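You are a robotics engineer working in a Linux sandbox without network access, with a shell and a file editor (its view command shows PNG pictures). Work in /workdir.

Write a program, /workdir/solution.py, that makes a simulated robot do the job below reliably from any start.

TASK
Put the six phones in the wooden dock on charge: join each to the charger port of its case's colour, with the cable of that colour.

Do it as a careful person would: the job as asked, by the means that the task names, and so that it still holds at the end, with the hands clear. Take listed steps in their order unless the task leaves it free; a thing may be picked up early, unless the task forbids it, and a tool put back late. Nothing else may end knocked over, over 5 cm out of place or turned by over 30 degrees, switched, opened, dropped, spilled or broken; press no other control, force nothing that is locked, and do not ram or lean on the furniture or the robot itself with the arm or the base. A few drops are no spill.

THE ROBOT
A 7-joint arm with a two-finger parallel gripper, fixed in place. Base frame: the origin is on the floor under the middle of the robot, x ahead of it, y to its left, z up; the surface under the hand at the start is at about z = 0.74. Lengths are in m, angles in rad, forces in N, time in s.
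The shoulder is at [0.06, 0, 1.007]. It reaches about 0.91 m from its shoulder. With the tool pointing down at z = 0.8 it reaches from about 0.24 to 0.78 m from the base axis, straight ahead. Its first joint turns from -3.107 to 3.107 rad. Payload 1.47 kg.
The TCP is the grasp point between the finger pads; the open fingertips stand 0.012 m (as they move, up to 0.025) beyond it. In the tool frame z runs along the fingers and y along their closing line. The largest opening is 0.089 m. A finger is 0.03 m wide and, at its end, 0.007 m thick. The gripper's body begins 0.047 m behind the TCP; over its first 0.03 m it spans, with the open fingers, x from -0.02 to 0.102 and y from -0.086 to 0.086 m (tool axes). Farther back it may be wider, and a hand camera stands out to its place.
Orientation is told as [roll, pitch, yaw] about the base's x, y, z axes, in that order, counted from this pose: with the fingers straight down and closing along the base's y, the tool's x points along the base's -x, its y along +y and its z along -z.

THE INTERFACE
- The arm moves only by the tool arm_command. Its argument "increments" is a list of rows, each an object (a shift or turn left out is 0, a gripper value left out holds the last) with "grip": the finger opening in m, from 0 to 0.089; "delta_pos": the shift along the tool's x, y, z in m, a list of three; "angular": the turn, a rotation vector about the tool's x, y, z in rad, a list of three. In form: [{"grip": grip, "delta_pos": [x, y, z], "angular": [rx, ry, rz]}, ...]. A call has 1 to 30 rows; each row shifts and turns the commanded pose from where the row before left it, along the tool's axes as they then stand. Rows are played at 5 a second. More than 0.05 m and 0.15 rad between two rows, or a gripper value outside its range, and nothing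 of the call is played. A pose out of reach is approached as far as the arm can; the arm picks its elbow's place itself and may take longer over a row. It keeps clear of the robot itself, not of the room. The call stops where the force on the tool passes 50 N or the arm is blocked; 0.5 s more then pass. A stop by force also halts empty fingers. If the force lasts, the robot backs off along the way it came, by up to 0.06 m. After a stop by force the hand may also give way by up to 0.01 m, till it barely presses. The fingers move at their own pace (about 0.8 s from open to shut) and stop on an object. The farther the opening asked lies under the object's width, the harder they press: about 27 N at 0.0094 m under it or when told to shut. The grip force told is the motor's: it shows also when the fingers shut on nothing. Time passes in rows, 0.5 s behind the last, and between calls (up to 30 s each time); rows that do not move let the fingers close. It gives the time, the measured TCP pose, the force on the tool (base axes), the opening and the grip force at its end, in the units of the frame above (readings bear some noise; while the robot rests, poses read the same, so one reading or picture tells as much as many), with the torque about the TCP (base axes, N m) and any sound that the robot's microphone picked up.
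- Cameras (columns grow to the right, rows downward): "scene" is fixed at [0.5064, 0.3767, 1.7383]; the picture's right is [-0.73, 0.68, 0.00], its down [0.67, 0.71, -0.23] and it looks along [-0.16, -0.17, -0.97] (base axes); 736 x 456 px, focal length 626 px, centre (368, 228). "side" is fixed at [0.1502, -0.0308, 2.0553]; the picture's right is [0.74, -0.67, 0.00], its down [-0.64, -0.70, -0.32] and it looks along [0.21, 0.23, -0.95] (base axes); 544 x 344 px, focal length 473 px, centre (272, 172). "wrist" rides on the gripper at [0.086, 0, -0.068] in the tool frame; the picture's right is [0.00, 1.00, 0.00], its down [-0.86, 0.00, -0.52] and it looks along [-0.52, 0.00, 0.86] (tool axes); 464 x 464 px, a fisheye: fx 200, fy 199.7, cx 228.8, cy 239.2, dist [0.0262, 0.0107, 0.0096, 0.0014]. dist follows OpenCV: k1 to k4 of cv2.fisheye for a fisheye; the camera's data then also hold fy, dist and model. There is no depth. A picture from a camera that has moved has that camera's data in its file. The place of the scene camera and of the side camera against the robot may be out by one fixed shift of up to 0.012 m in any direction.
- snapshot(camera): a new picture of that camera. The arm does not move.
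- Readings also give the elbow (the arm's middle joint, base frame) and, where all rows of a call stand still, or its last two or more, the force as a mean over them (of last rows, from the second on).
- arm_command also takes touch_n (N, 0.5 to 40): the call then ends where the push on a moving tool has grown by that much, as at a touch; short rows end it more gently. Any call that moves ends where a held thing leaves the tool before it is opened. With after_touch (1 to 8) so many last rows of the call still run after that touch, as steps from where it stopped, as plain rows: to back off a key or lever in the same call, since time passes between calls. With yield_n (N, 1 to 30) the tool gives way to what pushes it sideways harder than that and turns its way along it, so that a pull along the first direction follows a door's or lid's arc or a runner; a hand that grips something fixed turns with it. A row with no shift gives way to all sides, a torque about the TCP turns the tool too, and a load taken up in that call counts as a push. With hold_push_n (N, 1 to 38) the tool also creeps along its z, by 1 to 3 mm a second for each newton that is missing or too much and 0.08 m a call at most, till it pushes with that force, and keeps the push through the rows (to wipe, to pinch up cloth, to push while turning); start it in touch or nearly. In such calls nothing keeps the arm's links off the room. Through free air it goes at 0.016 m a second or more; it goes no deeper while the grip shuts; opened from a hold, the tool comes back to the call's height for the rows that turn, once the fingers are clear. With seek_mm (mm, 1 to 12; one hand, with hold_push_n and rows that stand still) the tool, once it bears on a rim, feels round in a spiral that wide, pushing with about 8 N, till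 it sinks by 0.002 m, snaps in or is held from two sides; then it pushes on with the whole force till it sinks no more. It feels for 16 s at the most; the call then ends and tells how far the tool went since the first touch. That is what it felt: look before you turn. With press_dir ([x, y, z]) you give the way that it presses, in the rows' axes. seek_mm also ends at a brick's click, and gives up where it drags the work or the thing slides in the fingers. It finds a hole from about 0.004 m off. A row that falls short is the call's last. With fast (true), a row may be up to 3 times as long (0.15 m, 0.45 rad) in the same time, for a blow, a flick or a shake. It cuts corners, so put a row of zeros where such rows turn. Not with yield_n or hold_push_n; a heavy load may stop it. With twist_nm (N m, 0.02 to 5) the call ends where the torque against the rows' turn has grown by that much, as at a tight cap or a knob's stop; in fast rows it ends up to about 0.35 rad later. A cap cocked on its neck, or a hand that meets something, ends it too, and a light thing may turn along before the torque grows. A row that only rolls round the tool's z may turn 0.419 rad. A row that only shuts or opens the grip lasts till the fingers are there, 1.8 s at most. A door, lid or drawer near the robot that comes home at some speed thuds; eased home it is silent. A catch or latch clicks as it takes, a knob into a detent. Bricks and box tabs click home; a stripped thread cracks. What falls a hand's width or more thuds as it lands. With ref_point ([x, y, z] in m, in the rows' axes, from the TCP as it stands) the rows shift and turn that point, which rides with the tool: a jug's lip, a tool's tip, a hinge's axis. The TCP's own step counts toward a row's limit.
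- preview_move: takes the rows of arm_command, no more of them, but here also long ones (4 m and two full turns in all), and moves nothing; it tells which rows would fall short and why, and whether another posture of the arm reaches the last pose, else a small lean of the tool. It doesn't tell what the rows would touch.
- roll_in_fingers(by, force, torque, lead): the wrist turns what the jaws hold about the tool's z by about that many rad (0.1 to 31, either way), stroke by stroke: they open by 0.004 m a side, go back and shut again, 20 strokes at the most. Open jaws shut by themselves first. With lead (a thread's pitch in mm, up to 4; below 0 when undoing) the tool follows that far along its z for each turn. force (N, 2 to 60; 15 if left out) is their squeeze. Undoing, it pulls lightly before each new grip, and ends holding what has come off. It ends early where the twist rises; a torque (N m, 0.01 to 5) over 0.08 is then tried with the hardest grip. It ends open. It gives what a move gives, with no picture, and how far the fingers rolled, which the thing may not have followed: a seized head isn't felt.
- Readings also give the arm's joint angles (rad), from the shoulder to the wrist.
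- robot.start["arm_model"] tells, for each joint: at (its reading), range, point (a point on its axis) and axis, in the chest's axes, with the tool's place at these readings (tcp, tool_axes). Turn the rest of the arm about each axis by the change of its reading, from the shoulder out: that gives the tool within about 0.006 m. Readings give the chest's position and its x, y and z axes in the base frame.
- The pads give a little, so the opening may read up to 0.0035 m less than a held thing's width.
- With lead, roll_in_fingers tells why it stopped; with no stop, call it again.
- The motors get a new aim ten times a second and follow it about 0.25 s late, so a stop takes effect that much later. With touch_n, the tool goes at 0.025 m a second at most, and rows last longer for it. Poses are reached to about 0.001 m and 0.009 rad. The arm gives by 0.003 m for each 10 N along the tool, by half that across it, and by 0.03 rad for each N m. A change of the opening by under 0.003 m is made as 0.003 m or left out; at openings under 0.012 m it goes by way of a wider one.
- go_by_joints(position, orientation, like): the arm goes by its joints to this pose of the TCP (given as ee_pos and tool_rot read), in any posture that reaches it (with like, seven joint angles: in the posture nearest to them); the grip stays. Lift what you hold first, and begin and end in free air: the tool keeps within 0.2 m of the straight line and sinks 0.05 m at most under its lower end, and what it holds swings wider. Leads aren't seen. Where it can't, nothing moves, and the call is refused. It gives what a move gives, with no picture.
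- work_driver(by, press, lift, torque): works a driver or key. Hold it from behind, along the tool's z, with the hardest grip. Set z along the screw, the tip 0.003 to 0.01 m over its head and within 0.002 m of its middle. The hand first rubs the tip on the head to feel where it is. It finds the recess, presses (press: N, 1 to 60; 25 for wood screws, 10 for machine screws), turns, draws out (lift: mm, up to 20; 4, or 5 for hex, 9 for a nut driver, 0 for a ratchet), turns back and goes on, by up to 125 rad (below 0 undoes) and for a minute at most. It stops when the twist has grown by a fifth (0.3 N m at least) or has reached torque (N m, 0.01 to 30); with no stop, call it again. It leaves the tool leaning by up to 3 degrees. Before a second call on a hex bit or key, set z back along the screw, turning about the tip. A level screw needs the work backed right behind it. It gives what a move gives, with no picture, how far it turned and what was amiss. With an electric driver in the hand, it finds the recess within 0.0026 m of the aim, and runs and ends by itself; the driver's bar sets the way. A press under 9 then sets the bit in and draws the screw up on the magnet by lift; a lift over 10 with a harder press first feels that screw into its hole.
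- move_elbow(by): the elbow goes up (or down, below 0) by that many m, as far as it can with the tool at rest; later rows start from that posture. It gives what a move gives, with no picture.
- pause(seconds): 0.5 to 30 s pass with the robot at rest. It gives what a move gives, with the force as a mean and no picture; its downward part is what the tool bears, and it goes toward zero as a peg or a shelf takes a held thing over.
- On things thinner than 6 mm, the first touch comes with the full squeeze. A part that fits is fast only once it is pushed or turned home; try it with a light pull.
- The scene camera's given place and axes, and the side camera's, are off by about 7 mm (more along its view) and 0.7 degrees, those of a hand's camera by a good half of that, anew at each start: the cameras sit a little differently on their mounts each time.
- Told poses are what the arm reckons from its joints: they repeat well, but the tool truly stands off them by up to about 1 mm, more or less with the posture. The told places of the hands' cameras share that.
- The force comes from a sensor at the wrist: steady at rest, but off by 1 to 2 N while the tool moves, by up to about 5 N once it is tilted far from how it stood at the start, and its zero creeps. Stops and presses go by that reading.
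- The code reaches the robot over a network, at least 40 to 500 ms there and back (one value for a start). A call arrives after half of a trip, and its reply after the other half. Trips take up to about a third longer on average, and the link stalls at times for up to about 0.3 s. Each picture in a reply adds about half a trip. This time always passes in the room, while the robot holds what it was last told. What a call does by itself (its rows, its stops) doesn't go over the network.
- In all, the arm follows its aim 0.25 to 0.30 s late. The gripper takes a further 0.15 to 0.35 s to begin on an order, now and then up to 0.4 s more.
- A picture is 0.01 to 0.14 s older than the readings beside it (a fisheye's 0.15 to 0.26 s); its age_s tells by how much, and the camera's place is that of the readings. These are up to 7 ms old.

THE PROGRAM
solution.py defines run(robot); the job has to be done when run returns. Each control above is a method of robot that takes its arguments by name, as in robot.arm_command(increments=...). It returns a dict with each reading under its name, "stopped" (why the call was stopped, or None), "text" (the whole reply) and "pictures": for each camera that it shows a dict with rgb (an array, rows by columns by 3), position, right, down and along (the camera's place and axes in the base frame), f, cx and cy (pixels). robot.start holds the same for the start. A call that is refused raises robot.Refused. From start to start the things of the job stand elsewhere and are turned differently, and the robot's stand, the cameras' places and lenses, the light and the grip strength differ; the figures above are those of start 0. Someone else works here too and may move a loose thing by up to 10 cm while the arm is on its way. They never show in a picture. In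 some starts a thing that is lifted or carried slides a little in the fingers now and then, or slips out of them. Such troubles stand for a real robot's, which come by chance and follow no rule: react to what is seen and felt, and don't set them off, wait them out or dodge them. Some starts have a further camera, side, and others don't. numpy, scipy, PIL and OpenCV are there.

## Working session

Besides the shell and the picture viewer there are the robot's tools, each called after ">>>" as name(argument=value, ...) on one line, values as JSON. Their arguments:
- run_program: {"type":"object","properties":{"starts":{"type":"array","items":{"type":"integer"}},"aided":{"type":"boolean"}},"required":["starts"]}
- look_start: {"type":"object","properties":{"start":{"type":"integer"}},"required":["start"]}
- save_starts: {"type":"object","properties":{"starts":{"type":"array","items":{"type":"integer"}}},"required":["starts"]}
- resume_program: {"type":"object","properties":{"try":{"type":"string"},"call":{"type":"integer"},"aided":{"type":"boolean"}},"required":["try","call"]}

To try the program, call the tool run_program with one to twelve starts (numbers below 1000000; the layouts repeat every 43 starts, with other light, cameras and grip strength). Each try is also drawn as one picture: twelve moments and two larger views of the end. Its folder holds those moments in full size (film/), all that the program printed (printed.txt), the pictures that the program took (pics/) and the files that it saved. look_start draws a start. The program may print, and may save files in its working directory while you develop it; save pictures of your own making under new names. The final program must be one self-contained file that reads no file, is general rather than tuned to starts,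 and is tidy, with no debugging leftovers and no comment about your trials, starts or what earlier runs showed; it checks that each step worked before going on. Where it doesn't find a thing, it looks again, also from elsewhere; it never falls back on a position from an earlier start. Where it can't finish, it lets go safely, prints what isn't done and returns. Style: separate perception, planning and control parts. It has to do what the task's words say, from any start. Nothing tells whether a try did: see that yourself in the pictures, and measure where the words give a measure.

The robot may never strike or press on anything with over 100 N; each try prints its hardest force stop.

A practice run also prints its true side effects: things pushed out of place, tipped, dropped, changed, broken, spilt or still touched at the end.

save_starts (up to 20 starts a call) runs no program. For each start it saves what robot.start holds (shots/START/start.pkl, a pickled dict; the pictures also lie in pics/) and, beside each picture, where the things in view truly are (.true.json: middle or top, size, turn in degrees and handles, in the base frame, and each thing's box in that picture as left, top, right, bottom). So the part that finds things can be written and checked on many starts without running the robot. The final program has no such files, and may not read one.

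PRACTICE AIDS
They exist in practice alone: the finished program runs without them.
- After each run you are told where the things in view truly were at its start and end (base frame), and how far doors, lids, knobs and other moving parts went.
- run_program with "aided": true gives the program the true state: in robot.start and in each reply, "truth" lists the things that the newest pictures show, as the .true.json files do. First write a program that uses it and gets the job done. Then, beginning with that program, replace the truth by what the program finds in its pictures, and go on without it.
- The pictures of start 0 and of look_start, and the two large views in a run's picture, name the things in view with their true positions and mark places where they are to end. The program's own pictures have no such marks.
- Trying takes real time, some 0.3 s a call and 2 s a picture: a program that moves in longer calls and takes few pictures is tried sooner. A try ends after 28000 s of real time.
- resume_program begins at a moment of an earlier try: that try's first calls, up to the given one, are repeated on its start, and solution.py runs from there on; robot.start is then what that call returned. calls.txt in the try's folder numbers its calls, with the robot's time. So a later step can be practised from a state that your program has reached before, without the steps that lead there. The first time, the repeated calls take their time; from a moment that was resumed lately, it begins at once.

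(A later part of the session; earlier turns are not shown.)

View /workdir/tmp/m0.png

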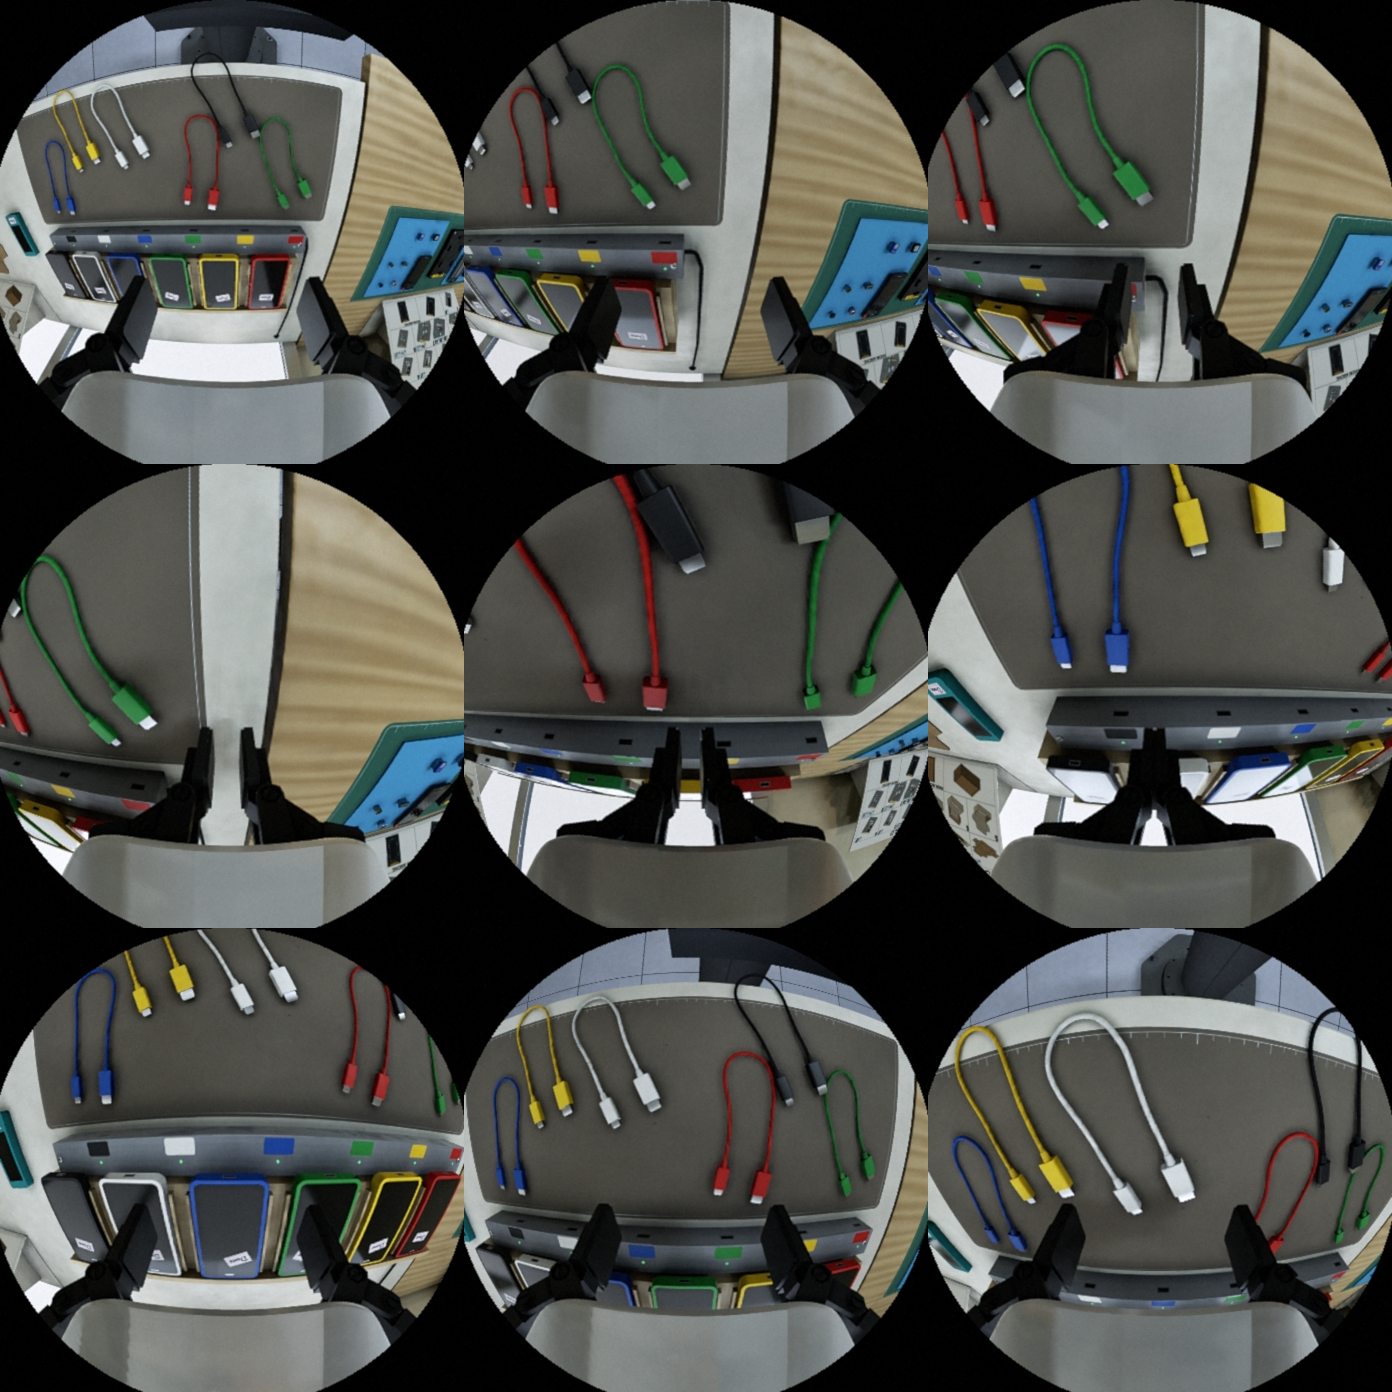

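```bash
cd /workdir; mkdir -p dev; cat > dev/base.py <<'E'
import numpy as np, pickle, time, cv2
from scipy.spatial.transform import Rotation as Rot
R0=np.diag([-1.,1,-1])
def rotm(rpy): return Rot.from_euler('xyz',rpy).as_matrix()@R0
def rpy_of(R): return Rot.from_matrix(R@R0).as_euler('xyz')
def rv(v): return Rot.from_rotvec(v).as_matrix()
def down(yaw,tilt=0.0):
    """tool x (camera side) heads along yaw; tilt>0 swings the fingers toward the camera side"""
    return rv([0,0,yaw+np.pi])@R0@rv([0,tilt,0])
class Kin:
    def __init__(s,start):
        m=start['arm_model']; s.at=np.array(m['at']); s.range=np.array(m['range']); s.point=np.array(m['point']); s.axis=np.array(m['axis'])
        s.axis/=np.linalg.norm(s.axis,axis=1)[:,None]
        s.tcp=np.array(m['tcp']); s.R=Rot.from_matrix(np.array(m['tool_axes']).T).as_matrix(); s.o=np.array(start['chest position'])
    def fk(s,q):
        R=np.eye(3); t=np.zeros(3); ax=[];pt=[]
        for i in range(7):
            ax.append(R@s.axis[i]); pt.append(R@s.point[i]+t)
            Ri=rv(s.axis[i]*(q[i]-s.at[i])); t=t+R@(s.point[i]-Ri@s.point[i]); R=R@Ri
        p=R@s.tcp+t; ax=np.array(ax)
        J=np.vstack([np.cross(ax,p-np.array(pt)).T,ax.T])
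        return p+s.o,R@s.R,J
    def ik(s,p,R,q0=None):
        az=np.arctan2(p[1],p[0]-0.06); yaw=np.arctan2(R[1,0],R[0,0])
        ref=np.array([az,0.2,0,1.9,0,1.0,np.clip((az-yaw+np.pi)%(2*np.pi)-np.pi,-2.9,2.9)]) if q0 is None else np.array(q0)
        q=ref.copy()
        for i in range(200):
            pp,RR,J=s.fk(q); e=np.r_[p-pp,Rot.from_matrix(R@RR.T).as_rotvec()]
            Ji=J.T@np.linalg.inv(J@J.T+1e-4*np.eye(6))
            dq=Ji@e+(np.eye(7)-Ji@J)@((ref-q)*np.array([0,0,.2,0,.2,0,0]))*(i<150)
            q=np.clip(q+dq*min(1,0.3/max(1e-9,abs(dq).max())),s.range[:,0]+.03,s.range[:,1]-.03)
        return q,np.linalg.norm(e)
class A:
    def __init__(s,robot):
        s.r=robot; s.last=robot.start; s.log=[]; s.f=open('log.txt','w'); s.kin=Kin(robot.start) if 'arm_model' in robot.start else None
    def say(s,*a): print(*a,file=s.f,flush=True)
    def pose(s): return np.array(s.last['ee_pos']),rotm(s.last['tool_rot'])
    def brief(s):
        l=s.last
        extra=[x for x in l['text'].split('\n') if x.split(':')[0] not in ('t','ee_pos','tool_rot','contact_force','ft_torque','finger_gap','gripper_force','joint angles','elbow','chest position','chest axes',"joints allow a turn about the tool's z of")]
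        return f"t{l['t']} p{l['ee_pos']} r{l['tool_rot']} F{l['contact_force']} g{l['finger_gap']} gf{l['gripper_force']} {l['stopped'] or ''} {extra or ''}"
    def cmd(s,rows,tag='',**kw):
        s.last=s.r.arm_command(increments=rows,**kw); s.say(tag,s.brief()); return s.last
    def rows(s,p,R,grip=None,step=0.04,ang=0.13):
        p0,Ra=s.pose(); p=np.array(p,float)
        w=Rot.from_matrix(Ra.T@R).as_rotvec()
        n=int(max(1,np.ceil(np.linalg.norm(p-p0)/step),np.ceil(np.linalg.norm(w)/ang)))
        rows=[];Rc=Ra
        for i in range(n):
            row={'delta_pos':(Rc.T@(p-p0)/n).tolist(),'angular':(w/n).tolist()}
            if grip is not None: row['grip']=grip
            rows.append(row); Rc=Rc@rv(w/n)
        return rows
    def move(s,p,R=None,grip=None,step=0.04,rest=0,**kw):
        if R is None: R=s.pose()[1]
        rows=s.rows(p,R,grip,step)+[{'delta_pos':[0,0,0]}]*rest
        for i in range(0,len(rows),30): s.cmd(rows[i:i+30],f'move{np.round(p,4)}',**kw)
        return s.last
    def grip(s,g,n=1): return s.cmd([{'grip':g}]*n,f'grip{g}')
    def joints(s,p,R):
        q,e=s.kin.ik(np.array(p,float),R)
        s.last=s.r.go_by_joints(position=[float(x) for x in p],orientation=rpy_of(R).tolist(),like=q.tolist()); s.say('joints',np.round(q,2),round(e,4),s.brief(),s.last['joint angles'])
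    def snap(s,cam='wrist',tag=''):
        r=s.r.snapshot(camera=cam)
        s.log.append((dict((k,v) for k,v in s.last.items() if k not in('pictures','truth')),r['pictures'][cam],r.get('truth'),cam,tag))
        return r
    def truth(s,name):
        r=s.snap('scene','truth')
        return [t for t in r['truth'] if t['name']==name][0]
    def save(s): pickle.dump(s.log,open('log.pkl','wb'))
E
cat > dev/t2.py <<'E'
def run(robot):
    a=A(robot)
    try:
        a.joints([0.45,-0.1,1.0],down(0)); a.snap()
        R=down(0)
        for k in range(3): a.move([0.45,-0.1,0.9],R)
        for k in range(3): a.cmd([{'delta_pos':[0,0,0]}],'zero')
        for k in range(4): a.cmd([{'delta_pos':[0,0.0003,0]}],'y.3')
        for k in range(4): a.cmd([{'delta_pos':[0,-0.0003,0]}],'y-.3')
        for k in range(4): a.cmd([{'delta_pos':[0,0,0.0003]}],'z.3')
        for k in range(4): a.cmd([{'angular':[0,0.003,0]}],'ry')
        for y in (0.04,-0.15,-0.3):
            a.move([0.56,y,0.85],down(0)); a.snap()
            a.move([0.50,y,0.84],down(0,0.45)); a.snap()
            a.move([0.42,y,0.79],down(0,0.6)); a.snap()
        a.move([0.53,-0.15,0.86],down(1.3)); a.snap()
        a.move([0.53,-0.25,0.84],down(2.0)); a.snap()
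        a.move([0.51,-0.25,0.81],down(2.45)); a.snap()
        a.move([0.53,-0.10,0.86],down(0.0)); a.snap()
        a.move([0.53,-0.05,0.86],down(-1.3)); a.snap()
        a.move([0.53,0.04,0.84],down(-2.0)); a.snap()
        a.move([0.51,0.11,0.81],down(-2.7)); a.snap()
        a.move([0.55,0.10,0.83],down(-2.7)); a.snap()
        a.move([0.45,0.0,0.85],down(0.0)); a.snap()
        a.move([0.43,-0.045,0.78],down(-0.17)); a.snap()
        a.move([0.37,-0.26,0.78],down(0.3)); a.snap()
        a.move([0.36,-0.26,0.78],down(0.3,0.5)); a.snap()
        a.move([0.385,-0.26,0.77],down(0.3,-0.6)); a.snap()
    finally: a.save()
E
cat dev/base.py dev/t2.py > solution.py
```

```text
(no output)
```

>>> run_program(starts=[1], aided=true)

```text
start 1: the program ran to its end; ended at 77 s after 68 calls; force stops 0; side effects: none; picture: runs/006_start1/film.png
truly, at the start (base frame, m): green usb cable middle [0.394, 0.079, 0.742]; green wide plug middle [0.453, 0.132, 0.744], turned -56.0 degrees; green narrow plug middle [0.478, 0.095, 0.744], turned -56.0 degrees; black usb cable middle [0.29, -0.02, 0.742]; black wide plug middle [0.353, 0.034, 0.744], turned -65.0 degrees; black narrow plug middle [0.372, -0.005, 0.744], turned -65.0 degrees; red usb cable middle [0.391, -0.04, 0.742]; red wide plug middle [0.475, -0.024, 0.744], turned -100.0 degrees; red narrow plug middle [0.468, -0.068, 0.744], turned -100.0 degrees; white usb cable middle [0.315, -0.196, 0.742]; white wide plug middle [0.379, -0.143, 0.744], turned -65.0 degrees; white narrow plug middle [0.398, -0.183, 0.744], turned -65.0 degrees; yellow usb cable middle [0.307, -0.286, 0.742]; yellow wide plug middle [0.377, -0.24, 0.744], turned -72.0 degrees; yellow narrow plug middle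 [0.391, -0.281, 0.744], turned -72.0 degrees; blue usb cable middle [0.393, -0.344, 0.742]
truly, at the end (base frame, m): green usb cable middle [0.394, 0.079, 0.742]; green wide plug middle [0.453, 0.132, 0.744], turned -56.0 degrees; green narrow plug middle [0.478, 0.095, 0.744], turned -56.0 degrees; black usb cable middle [0.29, -0.02, 0.742]; black wide plug middle [0.353, 0.034, 0.744], turned -65.0 degrees; black narrow plug middle [0.372, -0.005, 0.744], turned -65.0 degrees; red usb cable middle [0.391, -0.04, 0.742]; red wide plug middle [0.475, -0.024, 0.744], turned -100.0 degrees; red narrow plug middle [0.468, -0.068, 0.744], turned -100.0 degrees; white usb cable middle [0.315, -0.196, 0.742]; white wide plug middle [0.379, -0.143, 0.744], turned -65.0 degrees; white narrow plug middle [0.398, -0.183, 0.744], turned -65.0 degrees; yellow usb cable middle [0.307, -0.286, 0.742]; yellow wide plug middle [0.377, -0.24, 0.744], turned -72.0 degrees; yellow narrow plug middle [0.391, -0.281, 0.744], turned -72.0 degrees; blue usb cable middle [0.393, -0.344, 0.742]
```

```bash
cd /workdir; cut -c1-170 runs/006_start1/log.txt | head -48; cat > dev/mont.py <<'E'
import pickle,cv2,numpy as np,sys
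def mont(ims,cols,out):
    ims=list(ims)
    while len(ims)%cols: ims.append(ims[0]*0)
    cv2.imwrite(out,np.vstack([np.hstack(ims[j:j+cols]) for j in range(0,len(ims),cols)]))
if __name__=='__main__':
    L=pickle.load(open(sys.argv[1]+'/log.pkl','rb'))
    idx=eval(sys.argv[2]); cols=int(sys.argv[3]); sc=float(sys.argv[4]) if len(sys.argv)>4 else 1
    crop=eval(sys.argv[5]) if len(sys.argv)>5 else None
    ims=[]
    for i in idx:
        im=L[i][1]['rgb'][:,:,::-1]
        if crop: im=im[crop[1]:crop[3],crop[0]:crop[2]]
        im=cv2.resize(im,None,fx=sc,fy=sc,interpolation=cv2.INTER_CUBIC if sc>1 else cv2.INTER_AREA).copy()
        cv2.putText(im,str(i)+' '+str(L[i][4]),(3,16),0,0.5,(255,0,255),1); ims.append(im)
    mont(ims,cols,'tmp/m.png')
E
python3 dev/mont.py runs/006_start1 "[4,5,6,10,12,16,17,19,20,21,22,3]" 4 1 "(0,0,464,390)"
```

```text
joints [-0.25 -0.24 -0.    2.2   0.    1.18 -0.25] 0.0 t3.3 p[0.4502, -0.1001, 0.9998] r[0.0, -0.003, 3.14] F[-0.1, -0.3, -0.3] g0.0888 gf0.1   [-0.201, -0.241, -0.045, 2
move[ 0.45 -0.1   0.9 ] t5.1 p[0.4502, -0.1001, 0.8996] r[0.0, 0.005, -3.142] F[0.0, 0.1, -0.4] g0.0888 gf0.1  
move[ 0.45 -0.1   0.9 ] t6.0 p[0.4497, -0.1003, 0.9008] r[-0.004, -0.001, -3.141] F[-0.1, -0.1, 0.0] g0.0888 gf0.1  
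move[ 0.45 -0.1   0.9 ] t6.8 p[0.4499, -0.0993, 0.8995] r[0.003, -0.007, -3.141] F[0.5, 0.0, -0.2] g0.0888 gf0.1  
zero t7.6 p[0.45, -0.0993, 0.8999] r[0.004, -0.005, -3.142] F[0.2, 0.1, -0.1] g0.0888 gf0.1  ['mean force: [0.18, 0.01, -0.08]']
zero t8.4 p[0.45, -0.0993, 0.8999] r[0.004, -0.005, -3.142] F[0.2, 0.2, 0.0] g0.0888 gf0.2  ['mean force: [0.15, 0.02, -0.05]']
zero t9.3 p[0.45, -0.0993, 0.8999] r[0.004, -0.005, -3.142] F[0.2, 0.1, 0.0] g0.0888 gf0.0  ['mean force: [0.16, 0.04, -0.05]']
y.3 t10.1 p[0.45, -0.0993, 0.8999] r[0.004, -0.005, -3.142] F[0.2, 0.0, 0.0] g0.0888 gf0.0  
y.3 t10.9 p[0.4498, -0.1006, 0.9001] r[0.004, -0.005, -3.142] F[0.3, 0.2, 0.0] g0.0888 gf0.0  
y.3 t11.8 p[0.4498, -0.1004, 0.9002] r[0.004, -0.005, -3.142] F[0.2, 0.1, 0.0] g0.0888 gf0.0  
y.3 t12.6 p[0.4506, -0.1007, 0.8998] r[0.004, -0.007, -3.142] F[-0.1, 0.3, 0.0] g0.0888 gf0.1  
y-.3 t13.4 p[0.4506, -0.1006, 0.8999] r[0.003, -0.005, -3.141] F[0.0, 0.5, 0.0] g0.0888 gf0.1  
y-.3 t14.3 p[0.4506, -0.1006, 0.8999] r[0.003, -0.005, -3.141] F[0.1, 0.5, 0.1] g0.0888 gf0.1  
y-.3 t15.1 p[0.45, -0.0995, 0.9] r[0.003, -0.005, -3.141] F[0.3, 0.2, 0.0] g0.0888 gf0.1  
y-.3 t16.0 p[0.45, -0.0996, 0.8999] r[0.003, -0.005, -3.141] F[0.2, 0.0, 0.3] g0.0888 gf0.0  
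z.3 t16.8 p[0.4503, -0.0994, 0.8992] r[0.003, -0.005, -3.141] F[-0.1, -0.4, 0.1] g0.0888 gf0.0  
z.3 t17.6 p[0.4503, -0.0994, 0.8992] r[0.003, -0.005, -3.141] F[0.0, -0.3, 0.2] g0.0888 gf0.0  
z.3 t18.5 p[0.4503, -0.0994, 0.8992] r[0.003, -0.005, -3.141] F[0.0, -0.3, 0.1] g0.0888 gf0.0  
z.3 t19.3 p[0.4503, -0.0994, 0.8992] r[0.003, -0.005, -3.141] F[0.0, -0.1, 0.1] g0.0888 gf0.0  
ry t20.1 p[0.4507, -0.0995, 0.8988] r[0.007, 0.004, -3.142] F[-0.1, 0.0, 0.0] g0.0888 gf0.0  
ry t21.0 p[0.4506, -0.0995, 0.8987] r[0.007, 0.002, -3.142] F[0.0, -0.1, 0.1] g0.0888 gf0.0  
ry t21.8 p[0.4506, -0.0995, 0.8987] r[0.007, 0.002, -3.142] F[0.1, -0.1, 0.1] g0.0888 gf0.2  
ry t22.6 p[0.4503, -0.0996, 0.8987] r[0.003, 0.014, 3.142] F[0.0, 0.1, 0.3] g0.0888 gf0.1  
move[0.56 0.04 0.85] t25.0 p[0.5594, 0.039, 0.8501] r[0.0, -0.004, -3.142] F[0.1, 0.0, 0.0] g0.0888 gf0.1  
move[0.5  0.04 0.84] t27.4 p[0.5006, 0.0412, 0.8393] r[0.002, 0.452, -3.136] F[0.1, 0.0, 0.0] g0.0888 gf0.0  
move[0.42 0.04 0.79] t29.5 p[0.4201, 0.0406, 0.7896] r[-0.004, 0.602, 3.141] F[-0.3, 0.9, 0.3] g0.0888 gf0.1  
move[ 0.56 -0.15  0.85] t32.0 p[0.5592, -0.151, 0.8501] r[0.002, 0.0, 3.14] F[-0.3, 0.2, -0.2] g0.0888 gf0.2  
move[ 0.5  -0.15  0.84] t33.8 p[0.5, -0.1503, 0.8402] r[0.0, 0.447, 3.136] F[-0.3, 0.3, 0.1] g0.0888 gf0.1  
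move[ 0.42 -0.15  0.79] t35.5 p[0.4205, -0.1495, 0.7899] r[0.0, 0.599, -3.14] F[0.1, -0.2, 0.2] g0.0888 gf0.0  
move[ 0.56 -0.3   0.85] t39.2 p[0.5584, -0.3005, 0.8508] r[0.002, 0.004, -3.136] F[-0.3, 0.0, -0.2] g0.0888 gf0.0  
move[ 0.5  -0.3   0.84] t41.6 p[0.5007, -0.2999, 0.8402] r[0.0, 0.441, 3.135] F[-0.1, 0.2, 0.1] g0.0888 gf0.0  
move[ 0.42 -0.3   0.79] t43.1 p[0.4204, -0.2995, 0.7895] r[-0.002, 0.605, -3.14] F[0.1, 0.4, 0.3] g0.0888 gf0.1  
move[ 0.53 -0.15  0.86] t46.9 p[0.5301, -0.1513, 0.8596] r[-0.002, -0.002, -1.845] F[-0.4, -0.1, 0.0] g0.0888 gf0.2  
move[ 0.53 -0.25  0.84] t49.7 p[0.5302, -0.2484, 0.8397] r[0.005, 0.0, -1.138] F[-0.4, -0.1, -0.1] g0.0888 gf0.1  
move[ 0.51 -0.25  0.81] t51.3 p[0.5094, -0.2498, 0.8105] r[0.0, -0.002, -0.691] F[0.1, 0.3, 0.0] g0.0888 gf0.1  
move[ 0.53 -0.1   0.86] t55.9 p[0.5311, -0.1006, 0.8588] r[0.002, -0.007, 3.134] F[0.4, 0.2, 0.0] g0.0888 gf0.1  
move[ 0.53 -0.05  0.86] t58.8 p[0.5302, -0.0498, 0.8605] r[-0.004, 0.0, 1.845] F[-0.1, -0.3, 0.0] g0.0888 gf0.1  
move[0.53 0.04 0.84] t60.8 p[0.5299, 0.0395, 0.8403] r[0.0, 0.0, 1.143] F[0.2, 0.1, -0.1] g0.0888 gf0.0  
move[0.51 0.11 0.81] t62.8 p[0.5097, 0.109, 0.8094] r[0.0, 0.002, 0.438] F[0.0, 0.3, -0.5] g0.0888 gf0.0  
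move[0.55 0.1  0.83] t64.0 p[0.5497, 0.1018, 0.8306] r[-0.002, 0.0, 0.442] F[0.5, 0.2, -0.2] g0.0888 gf0.1  
move[0.45 0.   0.85] t69.1 p[0.4503, -0.0011, 0.8489] r[-0.003, 0.002, -3.133] F[0.5, 0.4, -0.3] g0.0888 gf0.0  
move[ 0.43  -0.045  0.78 ] t70.5 p[0.431, -0.0447, 0.7801] r[-0.003, 0.0, 2.967] F[0.3, -0.3, 0.3] g0.0888 gf0.1  
move[ 0.37 -0.26  0.78] t72.5 p[0.3691, -0.2605, 0.7806] r[0.005, -0.002, -2.836] F[0.1, -0.1, -0.1] g0.0888 gf0.0  
move[ 0.36 -0.26  0.78] t74.1 p[0.3609, -0.2602, 0.7803] r[-0.005, 0.501, -2.849] F[0.1, 0.1, -0.4] g0.0888 gf0.0  
move[ 0.385 -0.26   0.77 ] t76.8 p[0.3853, -0.26, 0.7707] r[0.002, -0.599, -2.84] F[0.1, -0.2, 0.1] g0.0888 gf0.1  
```

View /workdir/tmp/m.png

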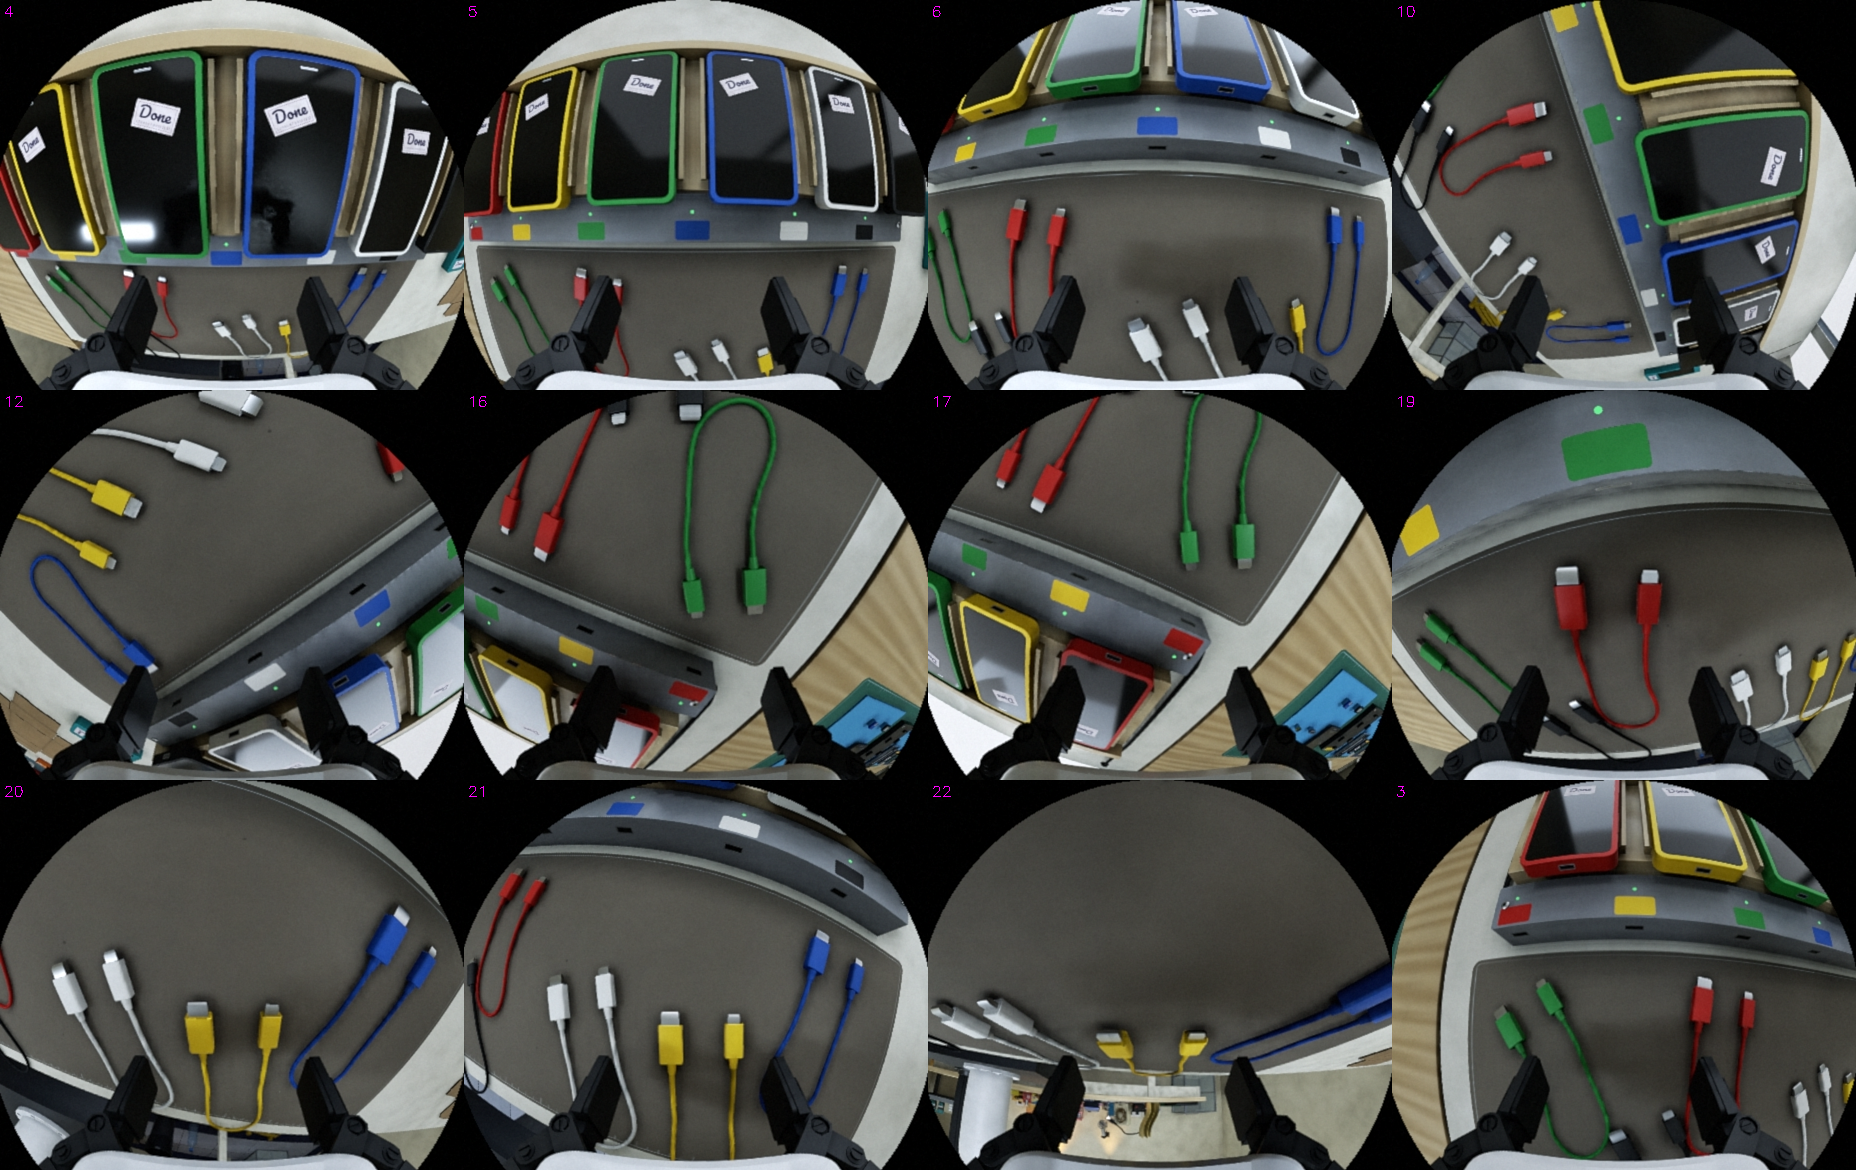

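```bash
cd /workdir; python3 -c "
import pickle,cv2,numpy as np
from dev.mont import mont
L=pickle.load(open('runs/006_start1/log.pkl','rb'))
def c(i,x,y,w=120,h=90):
    im=L[i][1]['rgb'][y-h//2:y+h//2,x-w//2:x+w//2,::-1]
    im=(255*(im/255.)**0.7).astype('uint8')
    return cv2.resize(im,None,fx=4,fy=4,interpolation=cv2.INTER_CUBIC)
mont([c(6,260,120),c(6,140,120),c(17,190,275),c(16,215,285),c(19,210,205),c(22,225,265),c(21,240,260),c(12,110,130),c(9,300,110)],3,'tmp/m.png')
"
```

```text
(no output)
```

View /workdir/tmp/m.png

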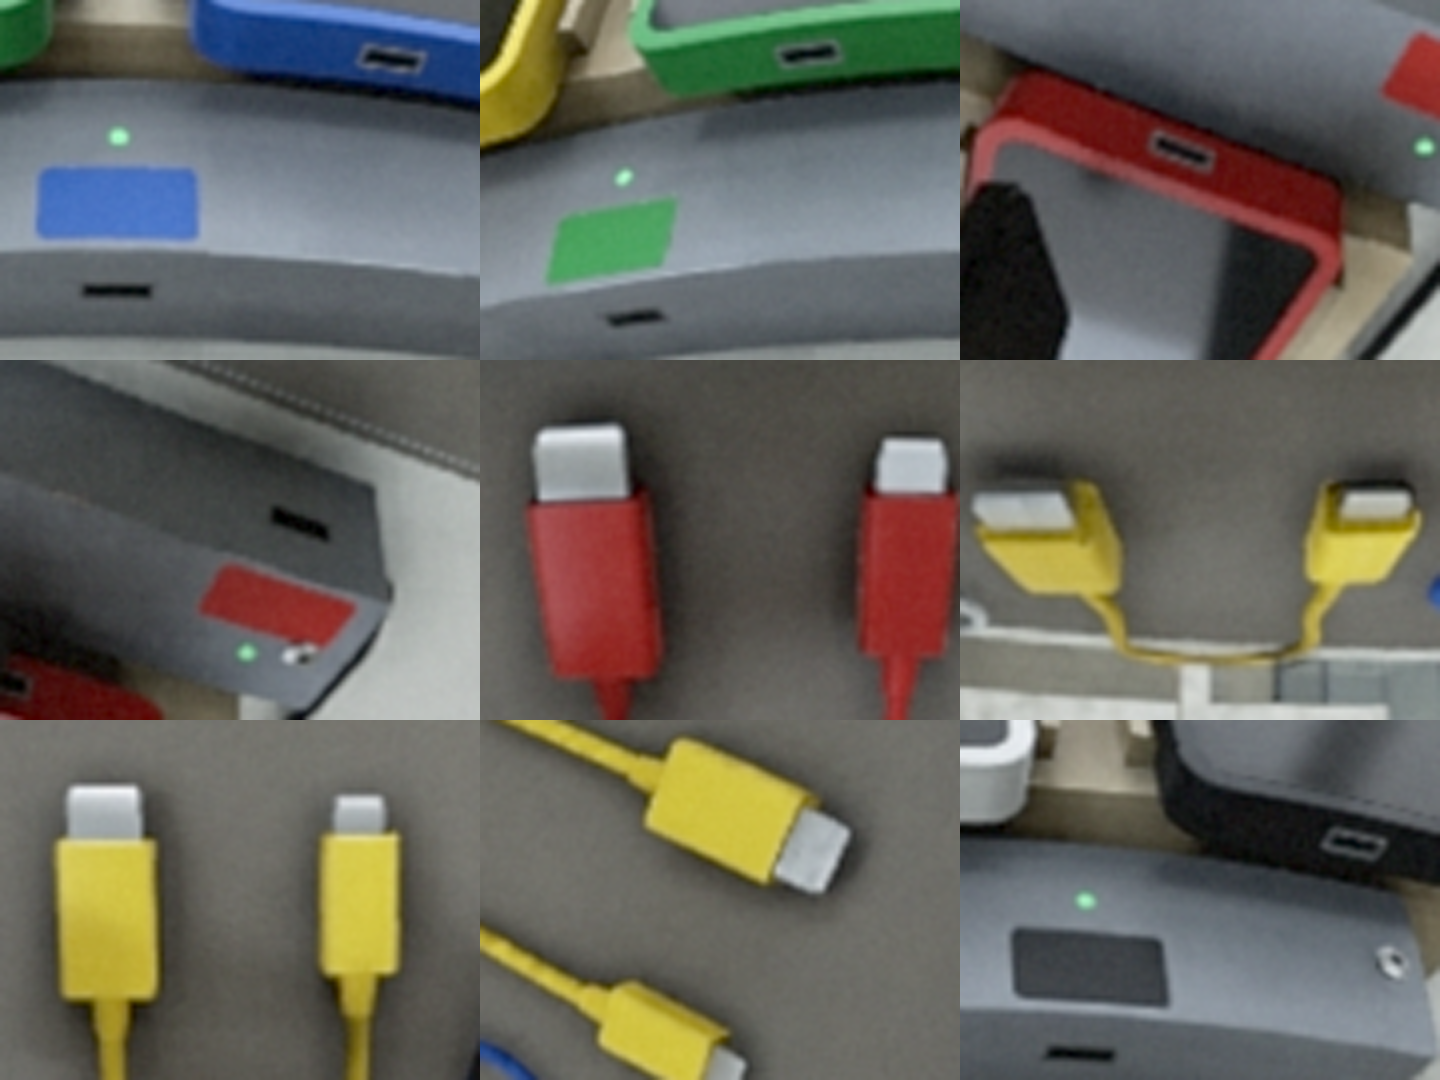

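```bash
cd /workdir; cat > dev/geo.py <<'E'
import pickle,cv2,numpy as np
from scipy.spatial.transform import Rotation as Rot
from scipy.optimize import least_squares
def rv(v): return Rot.from_rotvec(v).as_matrix()
class Cam:
    def __init__(s,p,he=np.zeros(6),intr=np.zeros(3)):
        s.p=p; R=np.array([p['right'],p['down'],p['along']]).T; u,_,vt=np.linalg.svd(R); R=u@vt
        s.o=np.array(p['position'])+R@he[:3]; s.R=R@rv(he[3:6]); s.f=p['f']+intr[0]; s.fy=p.get('fy',p['f'])+intr[0]; s.cx=p['cx']+intr[1]; s.cy=p['cy']+intr[2]; s.k=p.get('dist')
    def proj(s,P):
        d=(P-s.o)@s.R; x,y,z=d[...,0],d[...,1],d[...,2]
        if s.k is None: return np.stack([s.cx+s.f*x/z,s.cy+s.f*y/z],-1)
        r=np.hypot(x,y); th=np.arctan2(r,z); k=s.k; t2=th*th
        td=th*(1+t2*(k[0]+t2*(k[1]+t2*(k[2]+t2*k[3])))); m=td/np.maximum(r,1e-9)
        return np.stack([s.cx+s.f*x*m,s.cy+s.fy*y*m],-1)
    def ray(s,uv):
        x=(uv[...,0]-s.cx)/s.f; y=(uv[...,1]-s.cy)/s.fy; td=np.hypot(x,y); th=td.copy(); k=s.k
        for i in range(8):
            t2=th*th; th=td/(1+t2*(k[0]+t2*(k[1]+t2*(k[2]+t2*k[3]))))
        m=np.sin(th)/np.maximum(td,1e-9)
        return np.stack([x*m,y*m,np.cos(th)],-1)@s.R.T
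    def plane(s,o,u,v,nu,nv,res):
        a,b=np.meshgrid((np.arange(nu)-(nu-1)/2)*res,(np.arange(nv)-(nv-1)/2)*res)
        uv=s.proj(o+a[...,None]*np.array(u)+b[...,None]*np.array(v)).astype('float32')
        return cv2.remap(s.p['rgb'],uv[...,0],uv[...,1],cv2.INTER_CUBIC)
def leds(rgb):
    f=rgb.astype('float32'); g=f[...,1]
    d=cv2.GaussianBlur(g,(0,0),1.0)-cv2.GaussianBlur(g,(0,0),3)
    c=cv2.GaussianBlur(g-(f[...,0]+f[...,2])/2,(0,0),1.0)
    c=c-cv2.GaussianBlur(c,(0,0),4)
    m=(d==cv2.dilate(d,np.ones((7,7))))&(d>15)&(c>10)
    out=[]
    for y,x in zip(*np.nonzero(m)):
        if min(x,y)<8 or max(x,y)>455: continue
        w=g[y-6:y+7,x-6:x+7]; w=w-np.median(w); w=np.clip(w-0.25*w[6,6],0,None)
        yy,xx=np.mgrid[-6:7,-6:7]; w=w*(xx**2+yy**2<=25)
        out.append((x+(w*xx).sum()/w.sum(),y+(w*yy).sum()/w.sum()))
    return np.array(out).reshape(-1,2)
E
cat > dev/ba1.py <<'E'
from geo import *
L=pickle.load(open('runs/006_start1/log.pkl','rb'))
pics=[l[1] for l in L]
D=[leds(p['rgb']) for p in pics]
for i in (5,6):
    c=Cam(pics[i]); r=c.ray(D[i]); P=c.o+r*((0.775-c.o[2])/r[:,2])[:,None]; print(np.round(P[np.argsort(-P[:,1])],3).tolist())
X=np.array([[0.543,0.125-0.095*k,0.775] for k in range(6)])
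he=np.zeros(6); intr=np.zeros(3)
for it,gate in enumerate((25,12,5,3,3)):
    obs=[]
    for i,p in enumerate(pics):
        uv=Cam(p,he,intr).proj(X)
        for k in range(6):
            if len(D[i]):
                d=np.linalg.norm(D[i]-uv[k],axis=1)
                if d.min()<gate: obs.append((i,k,D[i][d.argmin()]))
    def res(x):
        cs=[Cam(p,x[:6],x[6:9]*(it==4)) for p in pics]
        return np.concatenate([cs[i].proj(x[9:].reshape(-1,3)[k])-o for i,k,o in obs])
    r=least_squares(res,np.r_[he,intr,X.ravel()],loss='soft_l1',f_scale=0.5,x_scale='jac'); he=r.x[:6]; intr=r.x[6:9]*(it==4); X=r.x[9:].reshape(-1,3)
    print(len(obs),np.sqrt((r.fun**2).mean()),np.round(he,4),np.round(intr,2))
    if it>=3:print(np.round(X,4))
    if it==3: pickle.dump((he,X),open('tmp/he1.pkl','wb'))
for i in range(len(pics)):
    print(i,[(k,np.round(e,1).tolist()) for (j,k,o),e in zip(obs,r.fun.reshape(-1,2)) if j==i])
E
python3 dev/ba1.py
```

```text
[[0.557, 0.124, 0.775], [0.463, 0.092, 0.775], [0.486, 0.06, 0.775], [0.593, 0.054, 0.775], [0.579, 0.054, 0.775], [0.6, 0.054, 0.775], [0.621, 0.054, 0.775], [0.617, 0.054, 0.775], [0.651, 0.053, 0.775], [0.63, 0.053, 0.775], [0.606, 0.053, 0.775], [0.658, 0.053, 0.775], [0.639, 0.053, 0.775], [0.666, 0.053, 0.775], [0.674, 0.053, 0.775], [0.679, 0.053, 0.775], [0.687, 0.053, 0.775], [0.706, 0.053, 0.775], [0.57, 0.051, 0.775], [0.546, 0.042, 0.775], [0.537, 0.042, 0.775], [0.724, 0.04, 0.775], [0.556, 0.033, 0.775], [0.566, 0.025, 0.775], [0.537, 0.025, 0.775], [0.546, 0.024, 0.775], [0.566, 0.01, 0.775], [0.723, 0.007, 0.775], [0.723, -0.001, 0.775], [0.566, -0.005, 0.775], [0.723, -0.007, 0.775], [0.716, -0.021, 0.775], [0.592, -0.022, 0.775], [0.585, -0.022, 0.775], [0.618, -0.022, 0.775], [0.605, -0.022, 0.775], [0.627, -0.022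, 0.775], [0.613, -0.022, 0.775], [0.638, -0.022, 0.775], [0.644, -0.022, 0.775], [0.634, -0.022, 0.775], [0.651, -0.022, 0.775], [0.66, -0.022, 0.775], [0.666, -0.022, 0.775], [0.673, -0.022, 0.775], [0.68, -0.023, 0.775], [0.687, -0.023, 0.775], [0.693, -0.023, 0.775], [0.701, -0.023, 0.775], [0.6, -0.054, 0.775], [0.621, -0.054, 0.775], [0.591, -0.054, 0.775], [0.615, -0.054, 0.775], [0.64, -0.054, 0.775], [0.628, -0.055, 0.775], [0.663, -0.055, 0.775], [0.646, -0.055, 0.775], [0.657, -0.055, 0.775], [0.68, -0.055, 0.775], [0.696, -0.055, 0.775], [0.582, -0.055, 0.775], [0.652, -0.055, 0.775], [0.711, -0.056, 0.775], [0.571, -0.057, 0.775], [0.556, -0.057, 0.775], [0.565, -0.072, 0.775], [0.723, -0.077, 0.775], [0.565, -0.081, 0.775], [0.565, -0.089, 0.775], [0.565, -0.094, 0.775], [0.722, -0.104, 0.775], [0.565, -0.112, 0.775], [0.722, -0.115, 0.775], [0.566, -0.126, 0.775], [0.576, -0.131, 0.775], [0.596, -0.131, 0.775], [0.714, -0.131, 0.775], [0.613, -0.131, 0.775], [0.621, -0.131, 0.775], [0.628, -0.131, 0.775], [0.636, -0.131, 0.775], [0.64, -0.132, 0.775], [0.655, -0.132, 0.775], [0.669, -0.132, 0.775], [0.65, -0.132, 0.775], [0.677, -0.132, 0.775], [0.692, -0.132, 0.775], [0.555, -0.148, 0.775], [0.405, -0.22, 0.775], [0.393, -0.224, 0.775], [0.409, -0.225, 0.775], [0.395, -0.229, 0.775], [0.555, -0.239, 0.775], [0.554, -0.329, 0.775]]
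[[0.611, 0.063, 0.775], [0.597, 0.059, 0.775], [0.481, 0.051, 0.775], [0.471, 0.046, 0.775], [0.467, 0.043, 0.775], [0.536, 0.039, 0.775], [0.544, 0.037, 0.775], [0.556, 0.029, 0.775], [0.594, 0.029, 0.775], [0.446, 0.028, 0.775], [0.537, 0.022, 0.775], [0.546, 0.02, 0.775], [0.594, 0.016, 0.775], [0.594, -0.004, 0.775], [0.603, -0.016, 0.775], [0.612, -0.016, 0.775], [0.619, -0.016, 0.775], [0.628, -0.017, 0.775], [0.663, -0.017, 0.775], [0.636, -0.017, 0.775], [0.693, -0.017, 0.775], [0.578, -0.021, 0.775], [0.485, -0.049, 0.775], [0.618, -0.051, 0.775], [0.623, -0.051, 0.775], [0.609, -0.051, 0.775], [0.635, -0.051, 0.775], [0.647, -0.053, 0.775], [0.708, -0.054, 0.775], [0.555, -0.06, 0.775], [0.593, -0.061, 0.775], [0.593, -0.074, 0.775], [0.593, -0.08, 0.775], [0.593, -0.085, 0.775], [0.593, -0.088, 0.775], [0.576, -0.096, 0.775], [0.593, -0.096, 0.775], [0.593, -0.102, 0.775], [0.592, -0.112, 0.775], [0.594, -0.127, 0.775], [0.711, -0.131, 0.775], [0.599, -0.131, 0.775], [0.691, -0.131, 0.775], [0.615, -0.132, 0.775], [0.665, -0.132, 0.775], [0.554, -0.149, 0.775], [0.553, -0.239, 0.775], [0.408, -0.249, 0.775], [0.409, -0.252, 0.775], [0.394, -0.253, 0.775], [0.389, -0.255, 0.775], [0.396, -0.255, 0.775], [0.381, -0.258, 0.775], [0.551, -0.328, 0.775]]
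76 4.729777970500733 [ 0.0015 -0.0001 -0.0013 -0.0033 -0.0031 -0.004 ] [-0.  0.  0.]
75 2.6830673458548215 [ 0.0011  0.0006  0.0001  0.0018 -0.0009 -0.0053] [ 0. -0. -0.]
63 1.0359143830145636 [ 0.0014  0.0003  0.001   0.0023 -0.0009 -0.0068] [-0.  0.  0.]
58 0.7282045033206317 [ 0.0016  0.0003  0.0006  0.0017 -0.0021 -0.0074] [-0. -0. -0.]
[[ 0.5545  0.1214  0.7744]
 [ 0.5445  0.031   0.7776]
 [ 0.5548 -0.0592  0.7753]
 [ 0.5544 -0.1492  0.7746]
 [ 0.5545 -0.2394  0.7743]
 [ 0.5544 -0.3296  0.7743]]
58 0.6518955223712329 [ 0.002   0.0007  0.0001 -0.0057  0.0072 -0.0057] [0.24 2.32 1.81]
[[ 0.5548  0.1215  0.7743]
 [ 0.5441  0.0288  0.779 ]
 [ 0.5547 -0.0593  0.7754]
 [ 0.5545 -0.1492  0.7747]
 [ 0.5545 -0.2394  0.7745]
 [ 0.5543 -0.3295  0.7746]]
0 [(0, [0.2, -0.6]), (2, [0.2, -0.2]), (3, [0.2, -0.0]), (4, [0.6, -1.7]), (5, [-0.1, 0.7])]
1 []
2 [(0, [-0.5, 0.0]), (2, [-0.1, 0.3]), (3, [-0.5, 0.7]), (4, [-0.6, 0.8])]
3 [(0, [-1.2, -0.8]), (2, [-1.4, -1.1]), (3, [-2.1, -0.1])]
4 [(3, [1.1, -0.4])]
5 [(0, [1.1, 0.8]), (2, [0.8, 0.5]), (3, [0.3, 0.7]), (4, [-0.3, 0.8]), (5, [-0.4, 1.0])]
6 [(2, [-1.3, -0.8]), (3, [-0.7, -1.1]), (4, [-0.1, -1.2]), (5, [0.0, -1.2])]
7 [(5, [0.9, -0.4])]
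8 [(3, [0.7, 0.3]), (4, [1.2, 0.1]), (5, [0.6, 0.3])]
9 [(3, [-0.7, -0.1]), (4, [-0.2, 0.1]), (5, [-0.7, 0.3])]
10 [(2, [0.9, -0.2]), (3, [0.4, -0.3]), (4, [0.4, 0.2])]
11 [(3, [0.2, -0.0]), (4, [0.2, -0.1]), (5, [0.5, 0.2])]
12 [(3, [-0.4, 1.0]), (4, [-0.8, 0.4]), (5, [-0.5, 0.5])]
13 [(2, [0.8, -0.4]), (3, [0.4, 0.1])]
14 [(0, [0.1, -0.2]), (2, [0.3, -0.1]), (3, [0.7, 0.4])]
15 [(0, [0.5, 0.3]), (2, [0.5, -0.1])]
16 [(0, [-1.3, -0.3]), (2, [-1.7, -0.7])]
17 [(0, [0.2, -0.1]), (2, [-0.4, 0.1])]
18 [(0, [0.3, -0.3]), (1, [-0.1, 0.9]), (2, [0.5, -0.5]), (3, [-0.1, 0.1])]
19 [(1, [-0.0, -0.4]), (2, [-0.4, 0.6])]
20 []
21 [(3, [-0.2, -0.1]), (4, [-0.5, 0.1]), (5, [-0.6, -0.2])]
22 []
```

```bash
cd /workdir; cat > dev/v1.py <<'E'
from geo import *
from mont import mont
L=pickle.load(open('runs/006_start1/log.pkl','rb')); he,X=pickle.load(open('tmp/he1.pkl','rb'))
def grid(im,o,res,step=0.01):
    im=(255*(im[:,:,::-1]/255.)**0.7).astype('uint8').copy(); h,w=im.shape[:2]
    for k in range(-20,21):
        x=int(round((w-1)/2+k*step/res)); y=int(round((h-1)/2+k*step/res))
        cv2.line(im,(x,0),(x,6),(255,0,255)); cv2.line(im,(0,y),(6,y),(255,0,255))
        for j in range(-20,21): cv2.circle(im,(x,int(round((h-1)/2+j*step/res))),1,(255,0,255) if (k or j) else (0,255,255),-1)
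    return im
ims=[]
for i in (5,6,12):
    c=Cam(L[i][1],he)
    ims.append(grid(c.plane(np.array([0.55,-0.1492,0.7742]),[0,-1,0],[-1,0,0],500,350,0.0002),0,0.0002))
for i in (6,12,21):
    c=Cam(L[i][1],he)
    ims.append(grid(c.plane(np.array([0.5325,-0.1492,0.76]),[0,-1,0],[0,0,-1],500,350,0.0002),0,0.0002))
for i in (6,12,9):
    c=Cam(L[i][1],he)
    ims.append(grid(c.plane(np.array([0.57,-0.18-(0.09 if i==9 else 0),0.79]),[0,-1,0],[0,0,-1],500,350,0.0002),0,0.0002))
mont(ims,3,'tmp/m.png')
E
python3 dev/v1.py
```

```text
(no output)
```

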